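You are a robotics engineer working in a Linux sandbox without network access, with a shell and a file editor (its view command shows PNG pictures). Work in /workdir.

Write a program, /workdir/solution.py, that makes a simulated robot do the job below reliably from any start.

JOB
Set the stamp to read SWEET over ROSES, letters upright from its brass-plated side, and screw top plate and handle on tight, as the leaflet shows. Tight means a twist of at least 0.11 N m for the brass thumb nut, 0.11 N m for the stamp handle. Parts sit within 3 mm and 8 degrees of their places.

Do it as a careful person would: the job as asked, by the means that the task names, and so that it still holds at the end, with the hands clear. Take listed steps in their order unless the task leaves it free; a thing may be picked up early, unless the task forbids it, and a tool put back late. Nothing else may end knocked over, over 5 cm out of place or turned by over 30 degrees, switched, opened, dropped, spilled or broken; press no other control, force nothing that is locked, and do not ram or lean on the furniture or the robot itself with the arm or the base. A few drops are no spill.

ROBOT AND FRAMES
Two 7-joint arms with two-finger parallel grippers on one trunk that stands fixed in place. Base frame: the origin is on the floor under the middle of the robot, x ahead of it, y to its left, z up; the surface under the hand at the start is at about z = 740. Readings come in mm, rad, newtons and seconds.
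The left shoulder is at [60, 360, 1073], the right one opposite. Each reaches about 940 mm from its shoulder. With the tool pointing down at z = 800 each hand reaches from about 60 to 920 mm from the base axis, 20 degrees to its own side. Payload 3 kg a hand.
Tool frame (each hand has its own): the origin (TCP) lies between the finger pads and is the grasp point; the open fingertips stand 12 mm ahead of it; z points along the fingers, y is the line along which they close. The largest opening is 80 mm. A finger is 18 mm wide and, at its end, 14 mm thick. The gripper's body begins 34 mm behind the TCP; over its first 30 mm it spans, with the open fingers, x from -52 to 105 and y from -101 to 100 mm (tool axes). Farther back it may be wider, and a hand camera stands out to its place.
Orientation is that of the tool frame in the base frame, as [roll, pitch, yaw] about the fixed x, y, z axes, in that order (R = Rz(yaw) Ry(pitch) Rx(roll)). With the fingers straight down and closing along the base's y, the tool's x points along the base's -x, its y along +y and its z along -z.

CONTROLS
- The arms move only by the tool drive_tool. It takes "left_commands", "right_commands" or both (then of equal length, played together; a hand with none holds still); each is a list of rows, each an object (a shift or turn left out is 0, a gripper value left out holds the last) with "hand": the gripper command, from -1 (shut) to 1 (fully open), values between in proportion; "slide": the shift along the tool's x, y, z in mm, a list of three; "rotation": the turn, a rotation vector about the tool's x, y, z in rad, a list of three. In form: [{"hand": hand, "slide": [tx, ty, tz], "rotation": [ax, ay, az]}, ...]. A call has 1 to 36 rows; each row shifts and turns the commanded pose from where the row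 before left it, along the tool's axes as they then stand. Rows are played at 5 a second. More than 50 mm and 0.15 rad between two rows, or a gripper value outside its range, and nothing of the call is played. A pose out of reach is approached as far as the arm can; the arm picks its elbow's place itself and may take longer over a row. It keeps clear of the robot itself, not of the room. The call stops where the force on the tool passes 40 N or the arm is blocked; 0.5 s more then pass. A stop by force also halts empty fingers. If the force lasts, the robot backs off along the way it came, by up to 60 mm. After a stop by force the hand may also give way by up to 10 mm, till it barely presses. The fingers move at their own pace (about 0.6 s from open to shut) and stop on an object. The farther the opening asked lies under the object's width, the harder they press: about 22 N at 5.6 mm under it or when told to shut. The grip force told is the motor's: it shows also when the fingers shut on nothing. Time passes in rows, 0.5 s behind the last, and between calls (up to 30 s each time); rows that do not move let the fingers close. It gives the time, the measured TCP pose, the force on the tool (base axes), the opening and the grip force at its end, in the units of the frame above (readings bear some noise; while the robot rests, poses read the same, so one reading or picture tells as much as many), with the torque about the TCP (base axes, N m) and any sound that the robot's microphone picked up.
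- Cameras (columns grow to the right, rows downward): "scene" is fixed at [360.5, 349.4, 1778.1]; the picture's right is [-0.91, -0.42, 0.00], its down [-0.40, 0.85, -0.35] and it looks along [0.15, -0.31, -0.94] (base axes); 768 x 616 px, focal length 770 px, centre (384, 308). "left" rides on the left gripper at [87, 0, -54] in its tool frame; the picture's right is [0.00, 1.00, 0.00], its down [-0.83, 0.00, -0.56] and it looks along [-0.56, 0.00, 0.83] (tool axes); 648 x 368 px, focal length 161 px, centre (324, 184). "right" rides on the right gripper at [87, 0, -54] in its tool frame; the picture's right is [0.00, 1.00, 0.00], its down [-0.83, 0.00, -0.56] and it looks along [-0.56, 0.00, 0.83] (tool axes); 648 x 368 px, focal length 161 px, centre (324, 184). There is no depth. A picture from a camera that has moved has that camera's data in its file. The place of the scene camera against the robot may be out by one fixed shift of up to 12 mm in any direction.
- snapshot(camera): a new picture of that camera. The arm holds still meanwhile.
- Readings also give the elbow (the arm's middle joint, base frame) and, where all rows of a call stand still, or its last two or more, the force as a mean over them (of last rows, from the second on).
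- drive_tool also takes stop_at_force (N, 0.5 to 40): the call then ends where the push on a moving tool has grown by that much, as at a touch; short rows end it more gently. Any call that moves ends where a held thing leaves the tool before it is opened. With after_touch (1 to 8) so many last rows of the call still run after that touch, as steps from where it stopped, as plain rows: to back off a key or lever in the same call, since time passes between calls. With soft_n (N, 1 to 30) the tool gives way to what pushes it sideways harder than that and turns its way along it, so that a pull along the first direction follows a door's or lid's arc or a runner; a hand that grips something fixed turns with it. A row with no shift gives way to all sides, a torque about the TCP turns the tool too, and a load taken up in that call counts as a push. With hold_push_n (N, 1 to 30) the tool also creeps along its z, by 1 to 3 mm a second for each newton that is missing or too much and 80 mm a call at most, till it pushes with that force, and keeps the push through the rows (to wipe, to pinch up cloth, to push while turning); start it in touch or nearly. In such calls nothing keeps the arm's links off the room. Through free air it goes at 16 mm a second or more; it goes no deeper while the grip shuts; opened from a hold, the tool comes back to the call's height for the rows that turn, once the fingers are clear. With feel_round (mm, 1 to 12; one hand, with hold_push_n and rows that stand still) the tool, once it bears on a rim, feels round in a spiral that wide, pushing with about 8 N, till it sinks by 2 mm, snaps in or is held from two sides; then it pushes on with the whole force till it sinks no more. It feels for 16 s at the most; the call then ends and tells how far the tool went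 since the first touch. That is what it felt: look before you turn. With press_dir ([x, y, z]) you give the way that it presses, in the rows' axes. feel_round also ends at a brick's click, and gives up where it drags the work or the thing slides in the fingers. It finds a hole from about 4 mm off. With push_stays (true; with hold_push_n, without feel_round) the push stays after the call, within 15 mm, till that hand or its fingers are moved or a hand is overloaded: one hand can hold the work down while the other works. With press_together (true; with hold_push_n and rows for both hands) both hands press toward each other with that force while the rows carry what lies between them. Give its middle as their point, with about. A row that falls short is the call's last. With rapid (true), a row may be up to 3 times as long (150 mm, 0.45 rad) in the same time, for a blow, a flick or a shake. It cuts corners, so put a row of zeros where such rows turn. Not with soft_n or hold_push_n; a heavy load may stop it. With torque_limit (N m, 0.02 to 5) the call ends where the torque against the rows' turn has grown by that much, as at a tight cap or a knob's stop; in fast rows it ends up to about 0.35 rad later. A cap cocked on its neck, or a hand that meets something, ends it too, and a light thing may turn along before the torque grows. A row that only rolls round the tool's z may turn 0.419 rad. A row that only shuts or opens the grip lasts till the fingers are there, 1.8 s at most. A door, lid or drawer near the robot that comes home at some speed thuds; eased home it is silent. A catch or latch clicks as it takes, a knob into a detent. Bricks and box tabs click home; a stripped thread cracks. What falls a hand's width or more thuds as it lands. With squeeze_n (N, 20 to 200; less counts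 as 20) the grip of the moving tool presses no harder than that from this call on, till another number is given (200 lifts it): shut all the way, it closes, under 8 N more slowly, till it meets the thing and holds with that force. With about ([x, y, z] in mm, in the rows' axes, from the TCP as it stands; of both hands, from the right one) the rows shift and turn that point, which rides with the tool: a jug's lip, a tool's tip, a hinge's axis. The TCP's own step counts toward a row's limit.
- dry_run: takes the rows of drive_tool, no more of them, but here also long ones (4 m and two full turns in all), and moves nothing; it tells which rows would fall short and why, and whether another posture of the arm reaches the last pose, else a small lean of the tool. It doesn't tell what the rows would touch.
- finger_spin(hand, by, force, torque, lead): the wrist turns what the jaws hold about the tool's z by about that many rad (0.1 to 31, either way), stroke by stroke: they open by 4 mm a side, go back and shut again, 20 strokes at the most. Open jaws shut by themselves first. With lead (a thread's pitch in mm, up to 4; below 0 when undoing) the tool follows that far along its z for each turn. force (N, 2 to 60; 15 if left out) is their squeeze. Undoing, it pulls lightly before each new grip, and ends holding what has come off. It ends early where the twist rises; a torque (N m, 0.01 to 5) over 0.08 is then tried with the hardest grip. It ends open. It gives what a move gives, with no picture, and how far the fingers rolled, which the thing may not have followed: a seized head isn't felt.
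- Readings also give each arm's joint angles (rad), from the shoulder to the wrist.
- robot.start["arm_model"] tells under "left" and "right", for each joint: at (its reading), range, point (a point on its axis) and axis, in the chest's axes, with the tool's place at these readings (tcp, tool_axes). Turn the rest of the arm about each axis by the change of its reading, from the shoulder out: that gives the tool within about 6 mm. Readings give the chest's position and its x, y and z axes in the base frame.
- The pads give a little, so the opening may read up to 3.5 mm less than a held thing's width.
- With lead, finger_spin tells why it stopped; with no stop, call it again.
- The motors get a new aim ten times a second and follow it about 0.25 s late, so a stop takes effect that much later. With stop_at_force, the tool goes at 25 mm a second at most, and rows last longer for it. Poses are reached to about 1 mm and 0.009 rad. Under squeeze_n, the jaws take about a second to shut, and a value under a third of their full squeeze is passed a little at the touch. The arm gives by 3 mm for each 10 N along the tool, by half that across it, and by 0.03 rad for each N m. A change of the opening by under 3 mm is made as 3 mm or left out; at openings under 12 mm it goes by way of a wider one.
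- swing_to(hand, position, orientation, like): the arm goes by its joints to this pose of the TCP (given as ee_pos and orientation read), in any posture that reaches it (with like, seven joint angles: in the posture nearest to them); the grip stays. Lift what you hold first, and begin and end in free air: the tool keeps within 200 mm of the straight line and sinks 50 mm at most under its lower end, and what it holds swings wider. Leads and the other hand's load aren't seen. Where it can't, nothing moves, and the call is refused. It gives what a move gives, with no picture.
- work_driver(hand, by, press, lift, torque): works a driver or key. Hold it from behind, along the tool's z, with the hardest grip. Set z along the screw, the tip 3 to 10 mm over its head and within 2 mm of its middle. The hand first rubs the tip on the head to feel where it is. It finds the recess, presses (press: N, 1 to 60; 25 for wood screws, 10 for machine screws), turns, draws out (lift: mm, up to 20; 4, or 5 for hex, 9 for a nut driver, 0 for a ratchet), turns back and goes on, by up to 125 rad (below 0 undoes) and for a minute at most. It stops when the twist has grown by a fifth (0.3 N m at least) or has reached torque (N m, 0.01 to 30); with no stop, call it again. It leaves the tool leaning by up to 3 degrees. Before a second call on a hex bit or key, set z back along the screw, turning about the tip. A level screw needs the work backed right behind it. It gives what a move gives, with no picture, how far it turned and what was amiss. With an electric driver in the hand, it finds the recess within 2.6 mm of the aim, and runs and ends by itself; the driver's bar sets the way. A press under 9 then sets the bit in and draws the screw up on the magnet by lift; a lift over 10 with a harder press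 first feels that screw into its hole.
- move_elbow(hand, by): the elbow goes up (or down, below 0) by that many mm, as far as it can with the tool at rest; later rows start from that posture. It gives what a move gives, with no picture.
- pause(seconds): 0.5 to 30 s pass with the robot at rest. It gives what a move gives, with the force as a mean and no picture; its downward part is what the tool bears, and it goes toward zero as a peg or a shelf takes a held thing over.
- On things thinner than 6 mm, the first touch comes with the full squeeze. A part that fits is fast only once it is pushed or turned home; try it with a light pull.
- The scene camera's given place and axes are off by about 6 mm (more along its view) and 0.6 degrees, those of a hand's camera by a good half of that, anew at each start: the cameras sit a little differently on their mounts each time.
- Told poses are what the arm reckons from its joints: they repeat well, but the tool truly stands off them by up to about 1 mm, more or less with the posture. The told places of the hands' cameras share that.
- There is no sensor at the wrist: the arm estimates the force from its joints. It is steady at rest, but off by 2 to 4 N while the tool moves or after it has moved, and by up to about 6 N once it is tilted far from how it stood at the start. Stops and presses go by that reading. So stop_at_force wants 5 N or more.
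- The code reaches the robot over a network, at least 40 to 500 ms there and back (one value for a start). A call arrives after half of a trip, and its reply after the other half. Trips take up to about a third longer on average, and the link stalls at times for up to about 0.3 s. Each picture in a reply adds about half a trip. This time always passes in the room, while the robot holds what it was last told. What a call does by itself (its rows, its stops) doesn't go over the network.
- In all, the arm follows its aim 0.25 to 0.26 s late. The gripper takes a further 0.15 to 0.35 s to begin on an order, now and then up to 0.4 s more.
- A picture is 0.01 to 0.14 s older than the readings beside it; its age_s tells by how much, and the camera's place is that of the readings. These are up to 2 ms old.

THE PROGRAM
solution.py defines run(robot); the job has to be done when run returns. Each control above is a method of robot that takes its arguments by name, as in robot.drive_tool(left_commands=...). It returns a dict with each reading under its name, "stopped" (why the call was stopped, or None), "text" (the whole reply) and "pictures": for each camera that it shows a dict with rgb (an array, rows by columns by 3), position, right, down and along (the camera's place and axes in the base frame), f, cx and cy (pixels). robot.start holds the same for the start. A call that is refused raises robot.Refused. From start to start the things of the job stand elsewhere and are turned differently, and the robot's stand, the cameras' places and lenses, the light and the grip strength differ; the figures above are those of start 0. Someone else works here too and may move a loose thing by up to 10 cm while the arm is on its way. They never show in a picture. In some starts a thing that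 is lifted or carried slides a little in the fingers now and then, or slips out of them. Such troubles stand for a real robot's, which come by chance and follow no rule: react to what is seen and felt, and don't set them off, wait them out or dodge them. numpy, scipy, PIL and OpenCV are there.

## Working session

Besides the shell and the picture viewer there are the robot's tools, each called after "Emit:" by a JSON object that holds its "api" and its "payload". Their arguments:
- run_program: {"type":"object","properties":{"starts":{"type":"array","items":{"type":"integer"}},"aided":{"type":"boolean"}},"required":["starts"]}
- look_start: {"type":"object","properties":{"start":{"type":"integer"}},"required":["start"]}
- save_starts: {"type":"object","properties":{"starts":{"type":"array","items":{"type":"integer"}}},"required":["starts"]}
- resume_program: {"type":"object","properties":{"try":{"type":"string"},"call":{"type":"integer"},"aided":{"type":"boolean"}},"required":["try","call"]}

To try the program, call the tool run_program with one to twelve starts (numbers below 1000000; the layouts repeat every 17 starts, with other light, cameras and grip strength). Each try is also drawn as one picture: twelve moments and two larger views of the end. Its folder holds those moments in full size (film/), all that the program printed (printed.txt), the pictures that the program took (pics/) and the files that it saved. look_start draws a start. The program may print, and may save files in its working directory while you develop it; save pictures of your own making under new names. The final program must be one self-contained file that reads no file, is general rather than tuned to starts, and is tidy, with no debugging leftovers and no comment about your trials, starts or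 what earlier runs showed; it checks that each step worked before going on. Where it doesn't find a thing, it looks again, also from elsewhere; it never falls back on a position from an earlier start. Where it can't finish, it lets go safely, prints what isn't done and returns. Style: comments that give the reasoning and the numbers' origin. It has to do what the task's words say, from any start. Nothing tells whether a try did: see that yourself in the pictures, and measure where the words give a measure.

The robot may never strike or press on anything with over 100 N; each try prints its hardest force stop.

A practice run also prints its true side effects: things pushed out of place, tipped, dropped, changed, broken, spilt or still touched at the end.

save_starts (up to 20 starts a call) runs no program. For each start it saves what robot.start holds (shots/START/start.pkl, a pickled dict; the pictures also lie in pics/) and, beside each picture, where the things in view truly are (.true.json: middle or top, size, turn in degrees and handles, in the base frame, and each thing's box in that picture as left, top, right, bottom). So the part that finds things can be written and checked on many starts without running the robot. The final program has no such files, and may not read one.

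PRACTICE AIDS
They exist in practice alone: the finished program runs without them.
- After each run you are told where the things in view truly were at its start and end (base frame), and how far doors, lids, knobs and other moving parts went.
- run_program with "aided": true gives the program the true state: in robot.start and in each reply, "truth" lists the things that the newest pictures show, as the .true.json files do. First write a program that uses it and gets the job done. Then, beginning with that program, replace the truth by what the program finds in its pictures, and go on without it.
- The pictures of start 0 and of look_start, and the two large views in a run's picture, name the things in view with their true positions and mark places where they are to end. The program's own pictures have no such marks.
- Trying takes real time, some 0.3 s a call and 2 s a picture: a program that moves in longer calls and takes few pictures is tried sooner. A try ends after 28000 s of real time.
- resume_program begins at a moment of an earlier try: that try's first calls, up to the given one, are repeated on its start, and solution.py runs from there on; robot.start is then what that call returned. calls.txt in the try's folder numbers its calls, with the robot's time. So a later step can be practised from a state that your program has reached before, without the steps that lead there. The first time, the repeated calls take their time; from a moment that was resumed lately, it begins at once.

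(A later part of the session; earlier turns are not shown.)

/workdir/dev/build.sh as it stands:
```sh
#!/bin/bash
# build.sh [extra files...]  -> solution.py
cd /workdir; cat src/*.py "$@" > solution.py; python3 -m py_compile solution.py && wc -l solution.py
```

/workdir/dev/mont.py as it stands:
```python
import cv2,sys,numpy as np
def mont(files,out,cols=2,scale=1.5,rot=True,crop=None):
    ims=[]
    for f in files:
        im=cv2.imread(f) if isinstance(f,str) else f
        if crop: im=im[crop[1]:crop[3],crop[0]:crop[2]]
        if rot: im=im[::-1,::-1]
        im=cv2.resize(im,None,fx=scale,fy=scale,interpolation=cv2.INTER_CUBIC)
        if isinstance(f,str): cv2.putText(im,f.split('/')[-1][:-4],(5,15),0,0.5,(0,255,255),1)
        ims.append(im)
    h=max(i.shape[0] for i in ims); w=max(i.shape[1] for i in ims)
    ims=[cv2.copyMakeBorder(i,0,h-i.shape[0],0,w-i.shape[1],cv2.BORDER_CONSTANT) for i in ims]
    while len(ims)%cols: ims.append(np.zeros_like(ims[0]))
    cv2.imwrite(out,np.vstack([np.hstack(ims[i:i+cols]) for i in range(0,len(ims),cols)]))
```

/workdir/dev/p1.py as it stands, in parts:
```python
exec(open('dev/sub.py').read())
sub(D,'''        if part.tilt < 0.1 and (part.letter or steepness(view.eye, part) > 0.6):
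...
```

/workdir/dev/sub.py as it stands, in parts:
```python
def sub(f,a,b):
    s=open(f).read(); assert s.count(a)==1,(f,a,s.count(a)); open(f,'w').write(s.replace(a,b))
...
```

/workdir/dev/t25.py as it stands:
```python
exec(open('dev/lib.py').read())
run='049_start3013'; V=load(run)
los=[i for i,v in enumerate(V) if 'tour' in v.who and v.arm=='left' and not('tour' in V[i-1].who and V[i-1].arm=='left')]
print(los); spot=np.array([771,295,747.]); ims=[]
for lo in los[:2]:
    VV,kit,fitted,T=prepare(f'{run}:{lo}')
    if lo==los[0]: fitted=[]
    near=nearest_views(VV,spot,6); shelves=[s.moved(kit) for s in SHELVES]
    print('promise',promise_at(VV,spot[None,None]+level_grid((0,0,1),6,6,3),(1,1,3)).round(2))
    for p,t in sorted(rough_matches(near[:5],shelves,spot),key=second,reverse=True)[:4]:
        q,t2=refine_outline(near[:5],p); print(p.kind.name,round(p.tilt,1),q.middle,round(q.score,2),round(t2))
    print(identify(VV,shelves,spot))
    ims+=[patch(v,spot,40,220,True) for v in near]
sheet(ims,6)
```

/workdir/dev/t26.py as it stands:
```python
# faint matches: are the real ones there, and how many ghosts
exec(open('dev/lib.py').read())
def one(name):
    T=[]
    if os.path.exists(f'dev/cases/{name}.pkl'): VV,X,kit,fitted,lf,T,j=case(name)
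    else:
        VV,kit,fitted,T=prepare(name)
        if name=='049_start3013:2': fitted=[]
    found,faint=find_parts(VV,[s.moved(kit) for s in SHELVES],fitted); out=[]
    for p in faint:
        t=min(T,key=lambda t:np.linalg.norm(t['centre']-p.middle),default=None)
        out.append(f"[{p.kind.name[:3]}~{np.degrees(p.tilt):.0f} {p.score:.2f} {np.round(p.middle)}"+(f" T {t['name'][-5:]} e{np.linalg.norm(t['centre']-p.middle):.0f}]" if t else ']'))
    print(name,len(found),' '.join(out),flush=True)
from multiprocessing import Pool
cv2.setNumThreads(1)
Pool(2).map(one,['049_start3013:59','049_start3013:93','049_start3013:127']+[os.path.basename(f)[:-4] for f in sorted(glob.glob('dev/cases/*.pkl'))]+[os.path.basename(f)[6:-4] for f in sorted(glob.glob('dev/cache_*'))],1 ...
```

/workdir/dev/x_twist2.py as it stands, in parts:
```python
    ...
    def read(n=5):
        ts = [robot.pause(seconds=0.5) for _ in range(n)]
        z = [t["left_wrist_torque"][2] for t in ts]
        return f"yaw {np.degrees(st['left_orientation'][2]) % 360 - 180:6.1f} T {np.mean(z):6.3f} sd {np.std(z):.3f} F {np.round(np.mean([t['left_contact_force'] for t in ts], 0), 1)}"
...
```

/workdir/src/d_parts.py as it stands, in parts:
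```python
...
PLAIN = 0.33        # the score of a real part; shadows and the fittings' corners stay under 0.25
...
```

```bash
cat /tmp/bash_jobs.1000/c1dd48ceb2ea/stdout /tmp/bash_jobs.1000/c1dd48ceb2ea/stderr
```

```text
049_start3013:93 1 [blo~53 0.07 [780. 300. 738.] T b nut e14]
049_start3013:59 1 [blo~53 0.08 [781. 300. 738.] T b nut e15]
049_start3013:127 2 
023_start68_714 3 
023_start68_791 3 
023_start70_590 3 
023_start72_494 3 
023_start72_574 3 
023_start78_445 9 
023_start74_530 5 
023_start78_532 9 
023_start81_667 3 
023_start81_745 3 
026_start86_9999 12 
026_start88_9999 10 
026_start89_9999 12 
026_start92_9999 10 
026_start94_9999 11 
026_start97_9999 13 
028_start70_800 2 [thu~90 0.27 [725.   9. 792.] T b nut e10]
028_start72_643 2 
028_start74_986 3 
029_start70_1093 2 
028_start81_887 3 
029_start74_500 6 [blo~0 0.28 [641.  95. 765.] T block e14]
029_start72_1463 3 
030_start70_1361 1 
029_start74_848 2 [thu~0 0.27 [782. 201. 774.] T block e20]
030_start70_1433 1 
030_start76_563 3 
011_start34 13 
030_start76_641 3 
011_start36 13 
011_start39 13 
011_start40 13 [blo~111 0.18 [ 865. -216.  741.] T block e93]
011_start43 13 
011_start44 13 
012_start37 13 [blo~73 0.22 [ 746. -312.  751.] T block e84] [blo~70 0.22 [ 746. -312.  752.] T block e84] [blo~73 0.22 [ 746. -311.  751.] T block e83] [blo~73 0.21 [ 746. -312.  752.] T block e84] [blo~73 0.21 [ 746. -311.  752.] T block e83] [blo~64 0.21 [ 750. -315.  746.] T block e89]
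012_start38 13 [blo~0 0.23 [ 746. -416.  755.] T andle e79] [blo~57 0.22 [ 753. -426.  757.] T andle e90] [blo~50 0.23 [ 753. -426.  757.] T andle e90] [blo~0 0.23 [ 745. -416.  755.] T andle e79] [blo~90 0.19 [ 765. -415.  749.] T andle e84] [blo~107 0.20 [ 777. -432.  747.] T andle e104] [blo~0 0.23 [ 745. -416.  755.] T andle e79] [blo~57 0.22 [ 753. -426.  757.] T andle e90] [blo~0 0.23 [ 745. -416.  755.] T andle e79] [blo~0 0.20 [ 766. -433.  755.] T andle e100] [blo~84 0.20 [ 766. -415.  747.] T andle e84] [blo~0 0.21 [ 742. -412.  755.] T andle e74] [blo~0 0.23 [ 745. -416.  755.] T andle e79] [blo~105 0.27 [ 771. -418.  754.] T andle e87] [blo~66 0.25 [ 750. -416.  744.] T andle e81] [blo~58 0.26 [ 771. -423.  753.] T andle e93]
012_start41 13 
012_start42 13 
012_start45 13 [blo~73 0.25 [ 795. -360.  750.] T block e83] [blo~73 0.26 [ 796. -360.  751.] T block e83] [blo~82 0.21 [ 806. -365.  741.] T block e96] [blo~82 0.21 [ 805. -365.  741.] T block e96] [blo~85 0.21 [ 806. -365.  742.] T block e96] [blo~82 0.21 [ 805. -365.  741.] T block e96]
012_start46 13 
012_start47 13 
012_start49 13 
012_start48 13 
012_start50 13 [blo~73 0.23 [ 796. -262.  750.] T block e107] [blo~73 0.22 [ 796. -262.  751.] T block e108] [blo~76 0.22 [ 796. -261.  750.] T block e107]
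        alike = list(filter(step.may_take, self.loose))
        parts = [part for part in alike if part.letter == step.letter] or alike
        if not parts:
            raise Mishap("its part was not found")
        # One that has fallen on the holder goes first, a doubtful one last.
        deck = DECK.moved(self.kit)
        ranks = [self.doubts(part) - 1.5 * (deck.top(part.middle) > 0) for part in parts]
        return [part for part, rank in zip(parts, ranks) if rank == min(ranks)]

    def choose(self, step, shifts):
        """The part to take for a step, how to take it, and whether that is to its seat."""
        def best(parts, planner, goal):
            options = [(part, planner(self.arms, self.relief(part), part, goal)) for part in parts]
            return min(options, key=lambda option: option[1].cost, default=(None, Plan()))

        parts = self.candidates(step)
        part, seating = best(parts, plan_seating, self.seated(step).pose)
        if seating.cost < 4 + 2 * shifts:
            return part, seating, True
        # It is awkward: a second grip from an open place is safer. Failing that, make room.
        neighbours = [other for other in self.loose
                      if other.kind is not PLATE and 0 < norm(other.middle - part.middle) < 70]
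        for others in (parts, neighbours):
            other, shifting = best(others, plan_shifting, self.kit)
            if shifting.cost < seating.cost:
                return other, shifting, False
            if seating.cost < np.inf:
                return part, seating, True
        raise Mishap("its part is out of reach")

    def lookouts_over(self, part, plan, opening):
        """Poses from which to look at a part closely; the last is over its grip."""
        arm, tool, relief = plan.arm, plan.grip.tool, self.relief(part)
        yaw, lean = tool_angles(tool)

        def drawback(hover):
            aslant = max(0.0, 0.65 - steepness(carry(hover, CAMERA), part))
            return (effort(arm, relief, hover, opening) + 25 * aslant
                    + 3 * abs(tool_angles(hover)[1]) + (hover - tool)[2, 3] / 40)

        around = []
        if part.kind is NUT and (self.mishaps or part.tilt > 0.1):      # it may have fallen over
            above = part.middle + (HOVER + 10) * UP
            around = [tool_pose(above, yaw + turn) @ make_pose((30, 0, 0)) for turn in QUARTERS[1:]]
            around = [pose for pose in around if effort(arm, relief, pose, opening) < 4]
        leans = {np.clip(lean, -limit, limit) for limit in (0.25, 0.4, MOST_LEAN)}
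        hovers = [tool_pose(tool[:3, 3] + (HOVER + more) * UP, yaw, other)
                  for more, other in product((0, 20, 45), leans)]
        return around + [min(hovers, key=drawback)]

    def confirm(self, part, plan, slack):
        """Look at a part closely and fit the grip to it; returns whether the plan still holds."""
        arm, tool, views = plan.arm, plan.grip.tool, []
        opening = max(plan.grip.opening, 46)        # so that it shows between the fingers
        for pose in self.lookouts_over(part, plan, opening):
            self.travel(arm, pose, opening)
            views.append(arm.look())
            sight_kit(views[-1], self.kit, self.screens())
            weigh_colours(views[-1], self.kit, self.fitted_boxes(), self.leaflet)
        found = recognise(views, self.relief(part), part)
        if found is None:
            self.misses.append(part.middle)
            arm.tried.append(tool)
            raise Mishap(f"the {part.kind.name} is not where it was")
        change, (yaw, lean) = found.pose @ inv(part.pose), tool_angles(tool)
        same = (norm(found.middle - part.middle) < 2.5 * slack and found.letter == part.letter
                and np.abs(change - np.eye(4))[:3, :3].max() < 0.15 * slack)
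        part.pose, part.letter = found.pose, found.letter
        position = carry(change, tool[:3, 3]) - views[-1].lifted * UP
        plan.grip.tool = tool_pose(position, yaw + yaw_of(change), lean)
        return same

    def pick(self, part, plan):
        """Grip the part, and check by the opening that it is between the pads."""
        arm, grip = plan.arm, plan.grip
        arm.tried.append(grip.tool)
        arm.move(shifted(grip.tool, HOVER * UP), opening=grip.opening)
        if arm.feel(grip.tool, 5, 8) and arm.tool[2, 3] > grip.tool[2, 3] + 3:
            raise Mishap(f"the fingers met something over the {part.kind.name}")
        arm.settle(grip.tool, 0.5, 2)
        arm.set_opening(0)
        width = arm.opening + PAD_GIVE
        tolerance = 4.8 if part.kind is NUT and part.lying else 1.6     # it may be end to end
        if abs(width - grip.width) > tolerance:
            arm.set_opening(grip.opening)
            raise Mishap(f"the grip on the {part.kind.name} failed")
        # The fingers centre it along their line; across it, it stays where it was.
        grip.hold = shifted(grip.hold, (inv(arm.tool) @ grip.tool)[:3, 3] * (1, 0, 1))
        grip.width, arm.grip = width, grip
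        self.loose.remove(part)

    def put_down(self, arm, release):
        """Lower the held part till it touches, and let go; returns the part as it was then."""
        grip = arm.grip
        self.travel(arm, shifted(release, 14 * UP))
        if not arm.feel(shifted(release, -8 * UP), 2):
            raise Mishap(f"the {grip.kind.name} met no ground")
        part = Part(grip.kind, arm.tool @ grip.hold)
        arm.let_go(grip.opening)
        arm.move(shifted(arm.tool, 40 * UP), step=10)
        return part

real	12m21.575s
user	24m5.994s
sys	0m6.235s
```

```bash
cd /workdir; export OMP_NUM_THREADS=1 OPENBLAS_NUM_THREADS=1; sed -n 855,995p solution.py; grep -n "def propped" -A45 solution.py | head -80
```

```text
# ---- Searching -------------------------------------------------------------------------
# The colours that must show near a spot for a kind to be worth trying, with their weights.
SIGNS = {LETTER: (1, 0, RUBBER_WEIGHT), NUT: (0, 1, 0), HANDLE: (0, 0, 1)}
PLAIN = 0.33        # the score of a real part; shadows and the fittings' corners stay under 0.25
FAINT = 0.15        # a real part that is paled by glare, or half hidden, may score as little


def shelf_grid(shelf, height, step):
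    """Points at a height over a box's top, and half a block's length beyond its edges."""
    middle, half = (shelf.low + shelf.high) / 2, (shelf.high - shelf.low) / 2 + 16
    return carry(shelf.pose, level_grid((*middle[:2], shelf.high[2] + height), *half[:2], step))


def support_levels(shelves, point):
    """The heights of the surfaces that a part near this point may rest on."""
    tops = [shelf.top(point + level_shifts(12, 12)).max() for shelf in shelves]
    return np.unique(np.round([top for top in tops if top > 0], 1))


def mosaic(views, grid, values):
    """What the pictures show at a grid's points, by values(view, pixels), the nearer ones
    counting for more. It fades to zero where there are only distant ones."""
    total, weights = np.zeros((2,) + grid.shape[:-1], np.float32)
    for view in views:
        weight = view.sees(grid) * (200 / norm(grid - view.eye, axis=-1)) ** 3
        total += weight * values(view, view.project(grid))
        weights += weight
    return total / (weights + 0.15)


def promise_at(views, grid, weights):
    """How far the pictures agree that something of these colours is at each point."""
    def strongest(view, pixels):
        return sample((view.evidence[..., :3] * np.float32(weights)).max(2), pixels)

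    return mosaic(views, grid, strongest)


def peaks(scores, points, least, apart):
    """The best points, one after the other. The caller may lower scores meanwhile."""
    while scores.max() > least:
        index = np.unravel_index(scores.argmax(), scores.shape)
        scores[norm((points - points[index])[..., :2], axis=-1) < apart] = -1
        yield points[index]


def face_likeness(views, grid):
    """How well each point of a 1 mm grid correlates with any top face, turned any way."""
    ink = mosaic(views, grid, lambda view, pixels: evenly_lit(sample(inked(view), pixels), 1.0) - 1)
    radii = norm(level_grid((0, 0, 0), FACE_HALF, FACE_HALF, 1.0), axis=-1)
    disc, best = np.float32(radii < HEAD / 2 - 0.2), np.zeros_like(ink)
    for face, degrees in product(FACES.values(), range(0, 360, 15)):
        pattern = ndimage.rotate(face, degrees, reshape=False, order=1, mode="nearest")[::2, ::2]
        pattern = (pattern - pattern[disc > 0].mean()) * disc
        best = np.maximum(best, cv2.filter2D(ink, -1, pattern / norm(pattern)))
    spread = cv2.filter2D(ink ** 2, -1, disc) - cv2.filter2D(ink, -1, disc) ** 2 / disc.sum()
    return best / np.sqrt(np.maximum(spread, 0) + 0.3)      # grain alone is to count for little


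def find_upright_blocks(views, shelves):
    """The blocks whose faces can be read, whatever their colour and their ground."""
    grids = [shelf_grid(shelf, BLOCK_HEIGHT, 1.0) for shelf in shelves]
    scores = np.concatenate([face_likeness(views, grid).ravel() for grid in grids])
    blocks = []
    for spot in peaks(scores, np.vstack([grid.reshape(-1, 3) for grid in grids]), LEGIBLE, 12):
        near = nearest_views(views, spot, 3)
        readings = [read_block(near, (*spot[:2], level), 4)
                    for level in support_levels(shelves, spot) if len(near) > 1]
        block = max(readings, key=lambda block: block.score, default=None)
        if block and block.score > LEGIBLE:
            outline = identify(views, shelves, spot) if block.score < SURELY_TOP else None
            if not (outline and outline.kind is LETTER and outline.lying and outline.score > PLAIN):
                blocks.append(block)
    return blocks


def rough_matches(views, shelves, spot):
    """The best match near a spot for each kind, each way to rest and each surface."""
    shifts = level_shifts(18, 1.2)
    shares = np.mean([sample(view.evidence[..., :3], view.project(spot + shifts)) > 0.5
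                      for view in views], (0, 1))
    for kind, weights in SIGNS.items():
        if shares @ weights > 0.013:        # a patch of some 4 mm square
            rests = kind.rests[:1] if kind is NUT else kind.rests       # see turn_nut
            for (tilt, height), level in product(rests, support_levels(shelves, spot)):
                span = 2 * np.pi if np.sin(tilt) > 0.1 else np.pi / 2 if kind is LETTER else 0.1
                poses = [resting(kind, (*spot[:2], level + height), yaw, tilt)
                         for yaw in np.arange(0, span, 0.3)]
                yield match_outline(views[:3], kind, poses, shifts)


def identify(views, shelves, spot):
    """The part whose outline best explains the pictures near a spot, or None."""
    near = nearest_views(views, spot, 5)
    if len(near) < 2:
        return None
    options = sorted(rough_matches(near, shelves, spot), key=second, reverse=True)[:3]
    options = sorted((refine_outline(near, part) for part, _ in options), key=second, reverse=True)
    if not options or options[0][0].score < FAINT:
        return None
    part, total = options[0]
    # One that is propped up steeply fits no way of resting well, so the others are tried too.
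    lying = [other for other, _ in (options if part.score < PLAIN else options[:1])
             if other.kind is not NUT and other.lying]
    if lying:
        leaning, more = propped(near, lying[0])
        part = leaning if more > 1.1 * total else part      # more freedom always gains a little
    if part.kind is NUT:
        part.pose = turn_nut(nearest_views(views, spot, 8), part).pose
    return part


def find_parts(views, shelves, fitted):
    """All blocks, nuts and handles that rest on these boxes, but for the fitted ones;
    and the faint matches beside them."""
    def loose(part):
        supported = any(shelf.top(part.middle) > 0 for shelf in shelves)    # the floor is wood too
        return supported and all(norm(part.middle - other.middle) > 8 for other in fitted)

    parts = list(filter(loose, find_upright_blocks(views, shelves)))
    for part in parts + [part for part in fitted if part.kind is not LETTER]:
        explain(views, part.opaque_boxes())
    grids = [shelf_grid(shelf, 8, 3.0) for shelf in shelves]
    maps = [promise_at(views, grid, (1, 1, RUBBER_WEIGHT)) for grid in grids]
    promise = np.concatenate([ndimage.gaussian_filter(one, 1.5).ravel() for one in maps])
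    points = np.vstack([grid.reshape(-1, 3) for grid in grids])
    faint = []
    for spot in peaks(promise, points, 0.08, 15):
        part = identify(views, shelves, spot)
        if part and loose(part):
            (parts if part.score > PLAIN else faint).append(part)
            if part.score > PLAIN:
                explain(views, part.boxes())
                promise[np.min([box.distance(points) for box in part.boxes()], 0) < 10] = -1
    taken = [box for part in parts + fitted for box in part.opaque_boxes()]
    return parts, [part for part in faint if all(box.distance(part.middle) > 5 for box in taken)]


# ---- The clear plate -------------------------------------------------------------------
740:def propped(views, part):
741-    """The part as it may lie with one end or side on something higher."""
742-    for size in (1.0, 1.0, 0.4):
743-        along = part.pose[:3, 2]
744-        for axis in [unit(np.cross(along, UP)), UP] + [along] * (part.kind is LETTER):
745-            poses = pivoted(part, axis, size * np.linspace(-0.3, 0.3, 5))
746-            part, total = match_outline(views, part.kind, poses, cube_shifts(3 * size, size))
747-    return part, total
748-
749-
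750-def explain(views, boxes):
751-    """Take a known thing's pixels out of the evidence, so that they count for no other."""
752-    for view in views:
753-        view.evidence[view.outside(boxes, 1) == 0] = -0.01
754-
755-
756-# ---- Letters ---------------------------------------------------------------------------
757-# The ink on the blocks' top faces, in cells of 1 mm: x from -7 to 7, y from 6 down to -4.
758-GLYPHS = """
759-     .....     |....        ...|   ........    |   +++++++++.  |  .......      |     .....     |
760-    .+. .+.    |.+#+    .   .#.|   .##+...+.   |  .+..+#+..+.  |  .+#+..++.    |   .++...++.   |
761-    ++   ..    | .#+   .#.  .+ |    ##.   ..   |   .  .#+  ..  |   +#+   ##    |   +#.   .#+   |
762-    +#.        |  ##.  +#+  +. |    ##.        |      +#+      |   +#+   ##.   |  .##     +#.  |
763-    .##+.      |  +#. .###  +  |    ##. .+     |      +#+      |   +#+  .#+    |  .#+     +#+  |
764-     .####.    |  .#+ +.+#. +  |    ##++++     |      +#+      |   +#+..+#.    |  +#+     +#+  |
765-       .+#+    |   ##.+ .#++.  |    ##.  .     |      +#+      |   +#+.+#+     |  .#+     +#+  |
766-    .    +#    |   +##+  ###   |    ##.        |      +#+      |   +#+ .#+     |  .##     +#.  |
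767-    +    ++    |   .##   +#+   |    ##.    +   |      +#+      |   +#+  .#+    |   +#.   .#+   |
768-    ++...+.    |    #+   .#.   |   .##+...++   |     .+##.     |   +#+   +#.   |    ++. .++.   |
769-    ......     |    ..    +.   |   .........   |     .....     |  .....   ...  |     .....     |
770-"""
771-FACE_STEP, FACE_HALF = 0.5, 9.0     # the grid on which faces are compared
772-LEGIBLE = 0.68          # a letter correlates by 0.7 or more, anything else by 0.65 at most
773-SURELY_TOP = 0.82       # the letter on a lying block's side stays under this
774-
775-
776-def face_pattern(index):
777-    """A top face's brightness on the grid of level_grid."""
778-    ink = np.array([[" .+#".index(c) / 3 for c in row.split("|")[index]]
779-                    for row in GLYPHS.strip("\n").split("\n")])
780-    x, y, _ = np.moveaxis(level_grid((0, 0, 0), FACE_HALF, FACE_HALF, FACE_STEP), -1, 0)
781-    face = 1 - 0.9 * ndimage.map_coordinates(ink, [6 - y, x + 7], order=1, mode="grid-constant")
782-    face[(np.abs(x) < 6.8) & (np.abs(y + 7.1) < 0.7)] = 0.25    # the underline tells up from down
783-    return ndimage.gaussian_filter(face, 1.0).astype(np.float32)
784-
785-
```

```bash
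cd /workdir; export OMP_NUM_THREADS=1 OPENBLAS_NUM_THREADS=1; time python3 dev/t25.py; grep -n "def sheet" -A8 dev/lib.py
```

```text
[2, 59, 93, 127, 167]
promise [[ 0.9   0.9   0.83  0.63 -0.5 ]
 [ 0.92  0.75  0.62  0.89  0.75]
 [ 0.91  0.8   0.62  0.78  0.81]
 [ 0.86  0.87  0.91  0.86  0.85]
 [ 0.29  0.82  0.87  0.89  0.83]]
thumb nut 0.0 [771.2  293.81 747.  ] 0.3 178
block 1.6 [779.55 299.9  749.5 ] -0.1 -332
block 0.0 [771.5  294.61 756.  ] -0.18 -723
block 3.1 [775.35 296.89 756.  ] -0.26 -1261
Part(kind=Kind(name='block', pieces=[(array([[-9.5, -9.5, 16. ],
       [-9.5, -9.5, 32. ],
       [-9.5,  9.5, 16. ],
       [-9.5,  9.5, 32. ],
       [ 9.5, -9.5, 16. ],
       [ 9.5, -9.5, 32. ],
       [ 9.5,  9.5, 16. ],
       [ 9.5,  9.5, 32. ]]), 0), (array([[-7.5, -7.5,  3. ],
       [-7.5, -7.5, 16. ],
       [-7.5,  7.5,  3. ],
       [-7.5,  7.5, 16. ],
       [ 7.5, -7.5,  3. ],
       [ 7.5, -7.5, 16. ],
       [ 7.5,  7.5,  3. ],
       [ 7.5,  7.5, 16. ]]), 0), (array([[-6.5, -6.5,  0. ],
       [-6.5, -6.5,  3. ],
       [-6.5,  6.5,  0. ],
       [-6.5,  6.5,  3. ],
       [ 6.5, -6.5,  0. ],
       [ 6.5, -6.5,  3. ],
       [ 6.5,  6.5,  0. ],
       [ 6.5,  6.5,  3. ]]), 2)], boxes=[Box(low=array([-9.5, -9.5, 16. ]), high=array([ 9.5,  9.5, 32. ]), pose=array([[1., 0., 0., 0.],
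       [0., 1., 0., 0.],
       [0., 0., 1., 0.],
       [0., 0., 0., 1.]])), Box(low=array([-7.5, -7.5,  3. ]), high=array([ 7.5,  7.5, 16. ]), pose=array([[1., 0., 0., 0.],
       [0., 1., 0., 0.],
       [0., 0., 1., 0.],
       [0., 0., 0., 1.]])), Box(low=array([-6.5, -6.5,  0. ]), high=array([6.5, 6.5, 3. ]), pose=array([[1., 0., 0., 0.],
       [0., 1., 0., 0.],
       [0., 0., 1., 0.],
       [0., 0., 0., 1.]]))], height=32.0, width=19.0, waist=23.0, grip_depth=7.5, rests=[(0, 16), (1.5707963267948966, 9.5), (3.141592653589793, 16)]), pose=array([[ -0.33,   0.72,  -0.61, 789.92],
       [ -0.47,  -0.69,  -0.56, 310.39],
       [ -0.82,   0.1 ,   0.56, 729.67],
       [  0.  ,   0.  ,   0.  ,   1.  ]]), score=np.float64(0.08582819892152749), letter=None)
promise [[ 0.76  0.88  0.81  0.73 -0.16]
 [ 0.92  0.8   0.53  0.85  0.74]
 [ 0.91  0.8   0.56  0.73  0.89]
 [ 0.88  0.91  0.83  0.8   0.88]
 [ 0.19  0.86  0.85  0.91  0.78]]
thumb nut 0.0 [771.58 295.06 747.  ] 0.29 144
block 0.0 [770.67 294.88 756.  ] -0.15 -528
block 1.6 [780.74 298.44 749.5 ] -0.12 -363
block 3.1 [765.5  292.35 756.  ] -0.3 -1326
Part(kind=Kind(name='block', pieces=[(array([[-9.5, -9.5, 16. ],
       [-9.5, -9.5, 32. ],
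       [-9.5,  9.5, 16. ],
       [-9.5,  9.5, 32. ],
       [ 9.5, -9.5, 16. ],
       [ 9.5, -9.5, 32. ],
       [ 9.5,  9.5, 16. ],
       [ 9.5,  9.5, 32. ]]), 0), (array([[-7.5, -7.5,  3. ],
       [-7.5, -7.5, 16. ],
       [-7.5,  7.5,  3. ],
       [-7.5,  7.5, 16. ],
       [ 7.5, -7.5,  3. ],
       [ 7.5, -7.5, 16. ],
       [ 7.5,  7.5,  3. ],
       [ 7.5,  7.5, 16. ]]), 0), (array([[-6.5, -6.5,  0. ],
       [-6.5, -6.5,  3. ],
       [-6.5,  6.5,  0. ],
       [-6.5,  6.5,  3. ],
       [ 6.5, -6.5,  0. ],
       [ 6.5, -6.5,  3. ],
       [ 6.5,  6.5,  0. ],
       [ 6.5,  6.5,  3. ]]), 2)], boxes=[Box(low=array([-9.5, -9.5, 16. ]), high=array([ 9.5,  9.5, 32. ]), pose=array([[1., 0., 0., 0.],
       [0., 1., 0., 0.],
       [0., 0., 1., 0.],
       [0., 0., 0., 1.]])), Box(low=array([-7.5, -7.5,  3. ]), high=array([ 7.5,  7.5, 16. ]), pose=array([[1., 0., 0., 0.],
       [0., 1., 0., 0.],
       [0., 0., 1., 0.],
       [0., 0., 0., 1.]])), Box(low=array([-6.5, -6.5,  0. ]), high=array([6.5, 6.5, 3. ]), pose=array([[1., 0., 0., 0.],
       [0., 1., 0., 0.],
       [0., 0., 1., 0.],
       [0., 0., 0., 1.]]))], height=32.0, width=19.0, waist=23.0, grip_depth=7.5, rests=[(0, 16), (1.5707963267948966, 9.5), (3.141592653589793, 16)]), pose=array([[ -0.7 ,   0.28,  -0.66, 791.33],
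       [  0.06,  -0.9 ,  -0.44, 307.48],
       [ -0.71,  -0.35,   0.61, 727.59],
       [  0.  ,   0.  ,   0.  ,   1.  ]]), score=np.float64(0.08058498822843893), letter=None)
125:def sheet(ims,cols,f='viz/a.png'):
126-    ims=list(ims); ims+=[ims[0]*0]*(-len(ims)%cols); cv2.imwrite(f,np.vstack([np.hstack(ims[i:i+cols]) for i in range(0,len(ims),cols)]))
127-def pic(run,name,opening=80,mount=np.zeros(6)):
128-    """a view from a clean run's saved picture; the tool is derived from the camera"""
129-    m=json.load(open(f'/workdir/runs/{run}/pics/{name}.json')); m['rgb']=cv2.imread(f'/workdir/runs/{run}/pics/{name}.png')[...,::-1].copy()
130-    cam=make_pose(m['position'],np.array([m[k] for k in('right','down','along')]).T); a=unit(np.array([-.56,0,.83])); r=np.array([0,1.,0])
131-    v=View(m,cam@inv(make_pose(CAMERA,np.c_[r,np.cross(a,r),a])),opening,mount); v.arm=name.split('_')[1]; v.name=name; return v
132-def pics(run,lo,hi): return [os.path.basename(f)[:-4] for f in sorted(glob.glob(f'/workdir/runs/{run}/pics/*t.png')) if lo<=int(os.path.basename(f).split('_')[0])<=hi]
133-def rebuild(run,lo,hi,kit,done):
real	0m8.395s
user	0m7.989s
sys	0m0.375s
```

```bash
cd /workdir; export OMP_NUM_THREADS=1 OPENBLAS_NUM_THREADS=1; python3 - <<'EOF'
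exec(open('dev/sub.py').read())
sub(D,"""        part = leaning if more > 1.1 * total else part      # more freedom always gains a little
""","""        if more > 1.1 * total and leaning.score > min(part.score, PLAIN):
            part = leaning      # by a margin, since more freedom always gains a little
""")
EOF
sed -i "s/^Pool(2).map(one.*/Pool(2).map(one,sys.argv[1:],1)/" dev/t26.py
time python3 dev/t26.py 049_start3013:59 049_start3013:93 049_start3013:127 028_start70_800 029_start74_848 023_start68_714; grep -n "def recognise" -A42 src/d_parts.py; grep -n "def doubts" -A8 src/g_job.py
```

```text
049_start3013:93 1 [thu~0 0.28 [771. 294. 747.] T b nut e1]
049_start3013:59 1 [thu~0 0.29 [771. 294. 747.] T b nut e1]
049_start3013:127 2 
028_start70_800 2 [thu~90 0.27 [725.   9. 792.] T b nut e10]
029_start74_848 2 [thu~0 0.27 [782. 201. 774.] T block e20]
023_start68_714 3 
666:def recognise(views, ground, part):
667-    """The part as the last of these close pictures shows it, or None if it is no longer
668-    near its place. The others help to tell which way up a nut is."""
669-    view = ([view for view in views if not view.hidden(part.middle)] or views)[-1]
670-    if part.kind is PLATE:
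671-        plate = fit_plate([view], ground, part.pose)
672-        if plate.score > 0.6:
673-            return plate
674-        stud, _ = match_outline([view], PLATE, [part.pose], level_shifts(3, 0.5))
675-        return stud if stud.score > -0.3 else None      # in some lights only the stud shows
676-    if part.kind is LETTER:
677-        upright = part.tilt < 0.1
678-        block = read_block([view], (*part.middle[:2], part.bottom), 8)
679-        if block.score > (LEGIBLE if upright else SURELY_TOP):
680-            return block
681-        if upright and steepness(view.eye, part) > 0.6:     # its face would have shown
682-            return None
683-    found, _ = refine_outline([view], part, 8)
684-    found.letter = part.letter
685-    if part.kind is NUT:
686-        found = turn_nut(views, found)
687-        if found.tilt < 0.1:
688-            found, _ = refine_outline([view], found)
689-    # Before the holder, only a nut's bright side shows; but then nothing else is like it.
690-    return found if found.score > (0.15 if part.kind is NUT else 0.3) else None
691-
692-
693-# ---- The surroundings ------------------------------------------------------------------
694-LEAFLET_WIDTH, LEAFLET_HEIGHT, LEAFLET_LEAN = 420.0, 310.0, 0.46        # on its card stand
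695-MAP_STEP = 4.0
696-
697-
698-def covered_mat(views, kit, grid):
699-    """Which points of the table are seen, and which of them look green in hardly any picture."""
700-    board = carry(kit, level_grid((-55, 0, BOARD_TOP), 120, 290, 10))
701-    seen, green = np.zeros((2,) + grid.shape[:2])
702-    for view in views:
703-        redness, in_view = hues(view)[0], board[view.sees(board)]
704-        if len(in_view):        # the grey board tells the camera's colour cast
705-            grey = np.percentile(sample(redness, view.project(in_view)), 30)
706-            shown = view.sees(grid) & (norm(grid - view.eye, axis=-1) < 450)
707-            seen += shown
708-            green += shown & (sample(redness, view.project(grid)) < grey - 0.14)
100:    def doubts(self, part):
101-        return sum(norm(part.middle - miss) < 15 for miss in self.misses)
102-
103-    def approach(self, arms, point):
104-        """The arm and its pose that put the shut fingers on a point most easily."""
105-        relief, tools = self.relief(), [grip_pose(point, point[2], yaw, 0) for yaw in ALL_ROUND]
106-        return min(product(arms, tools),
107-                   key=lambda option: effort(option[0], relief, shifted(option[1], 20 * UP), 0))
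108-
real	1m59.567s
user	3m49.423s
sys	0m1.346s
```

```bash
cd /workdir; dev/build.sh; python3 dev/lint.py | grep -v "unused local\|undefined"; python3 -c "import ast;ast.parse(open('solution.py').read())"; cp solution.py dev/solution_v32.py; rm -rf dev/src_v32; cp -r src dev/src_v32; wc -l solution.py; grep -n "open(\|pickle\|truth" solution.py
```

```text
2303 solution.py
dups []
unused ['run']
long [] trail []
2303 solution.py
```

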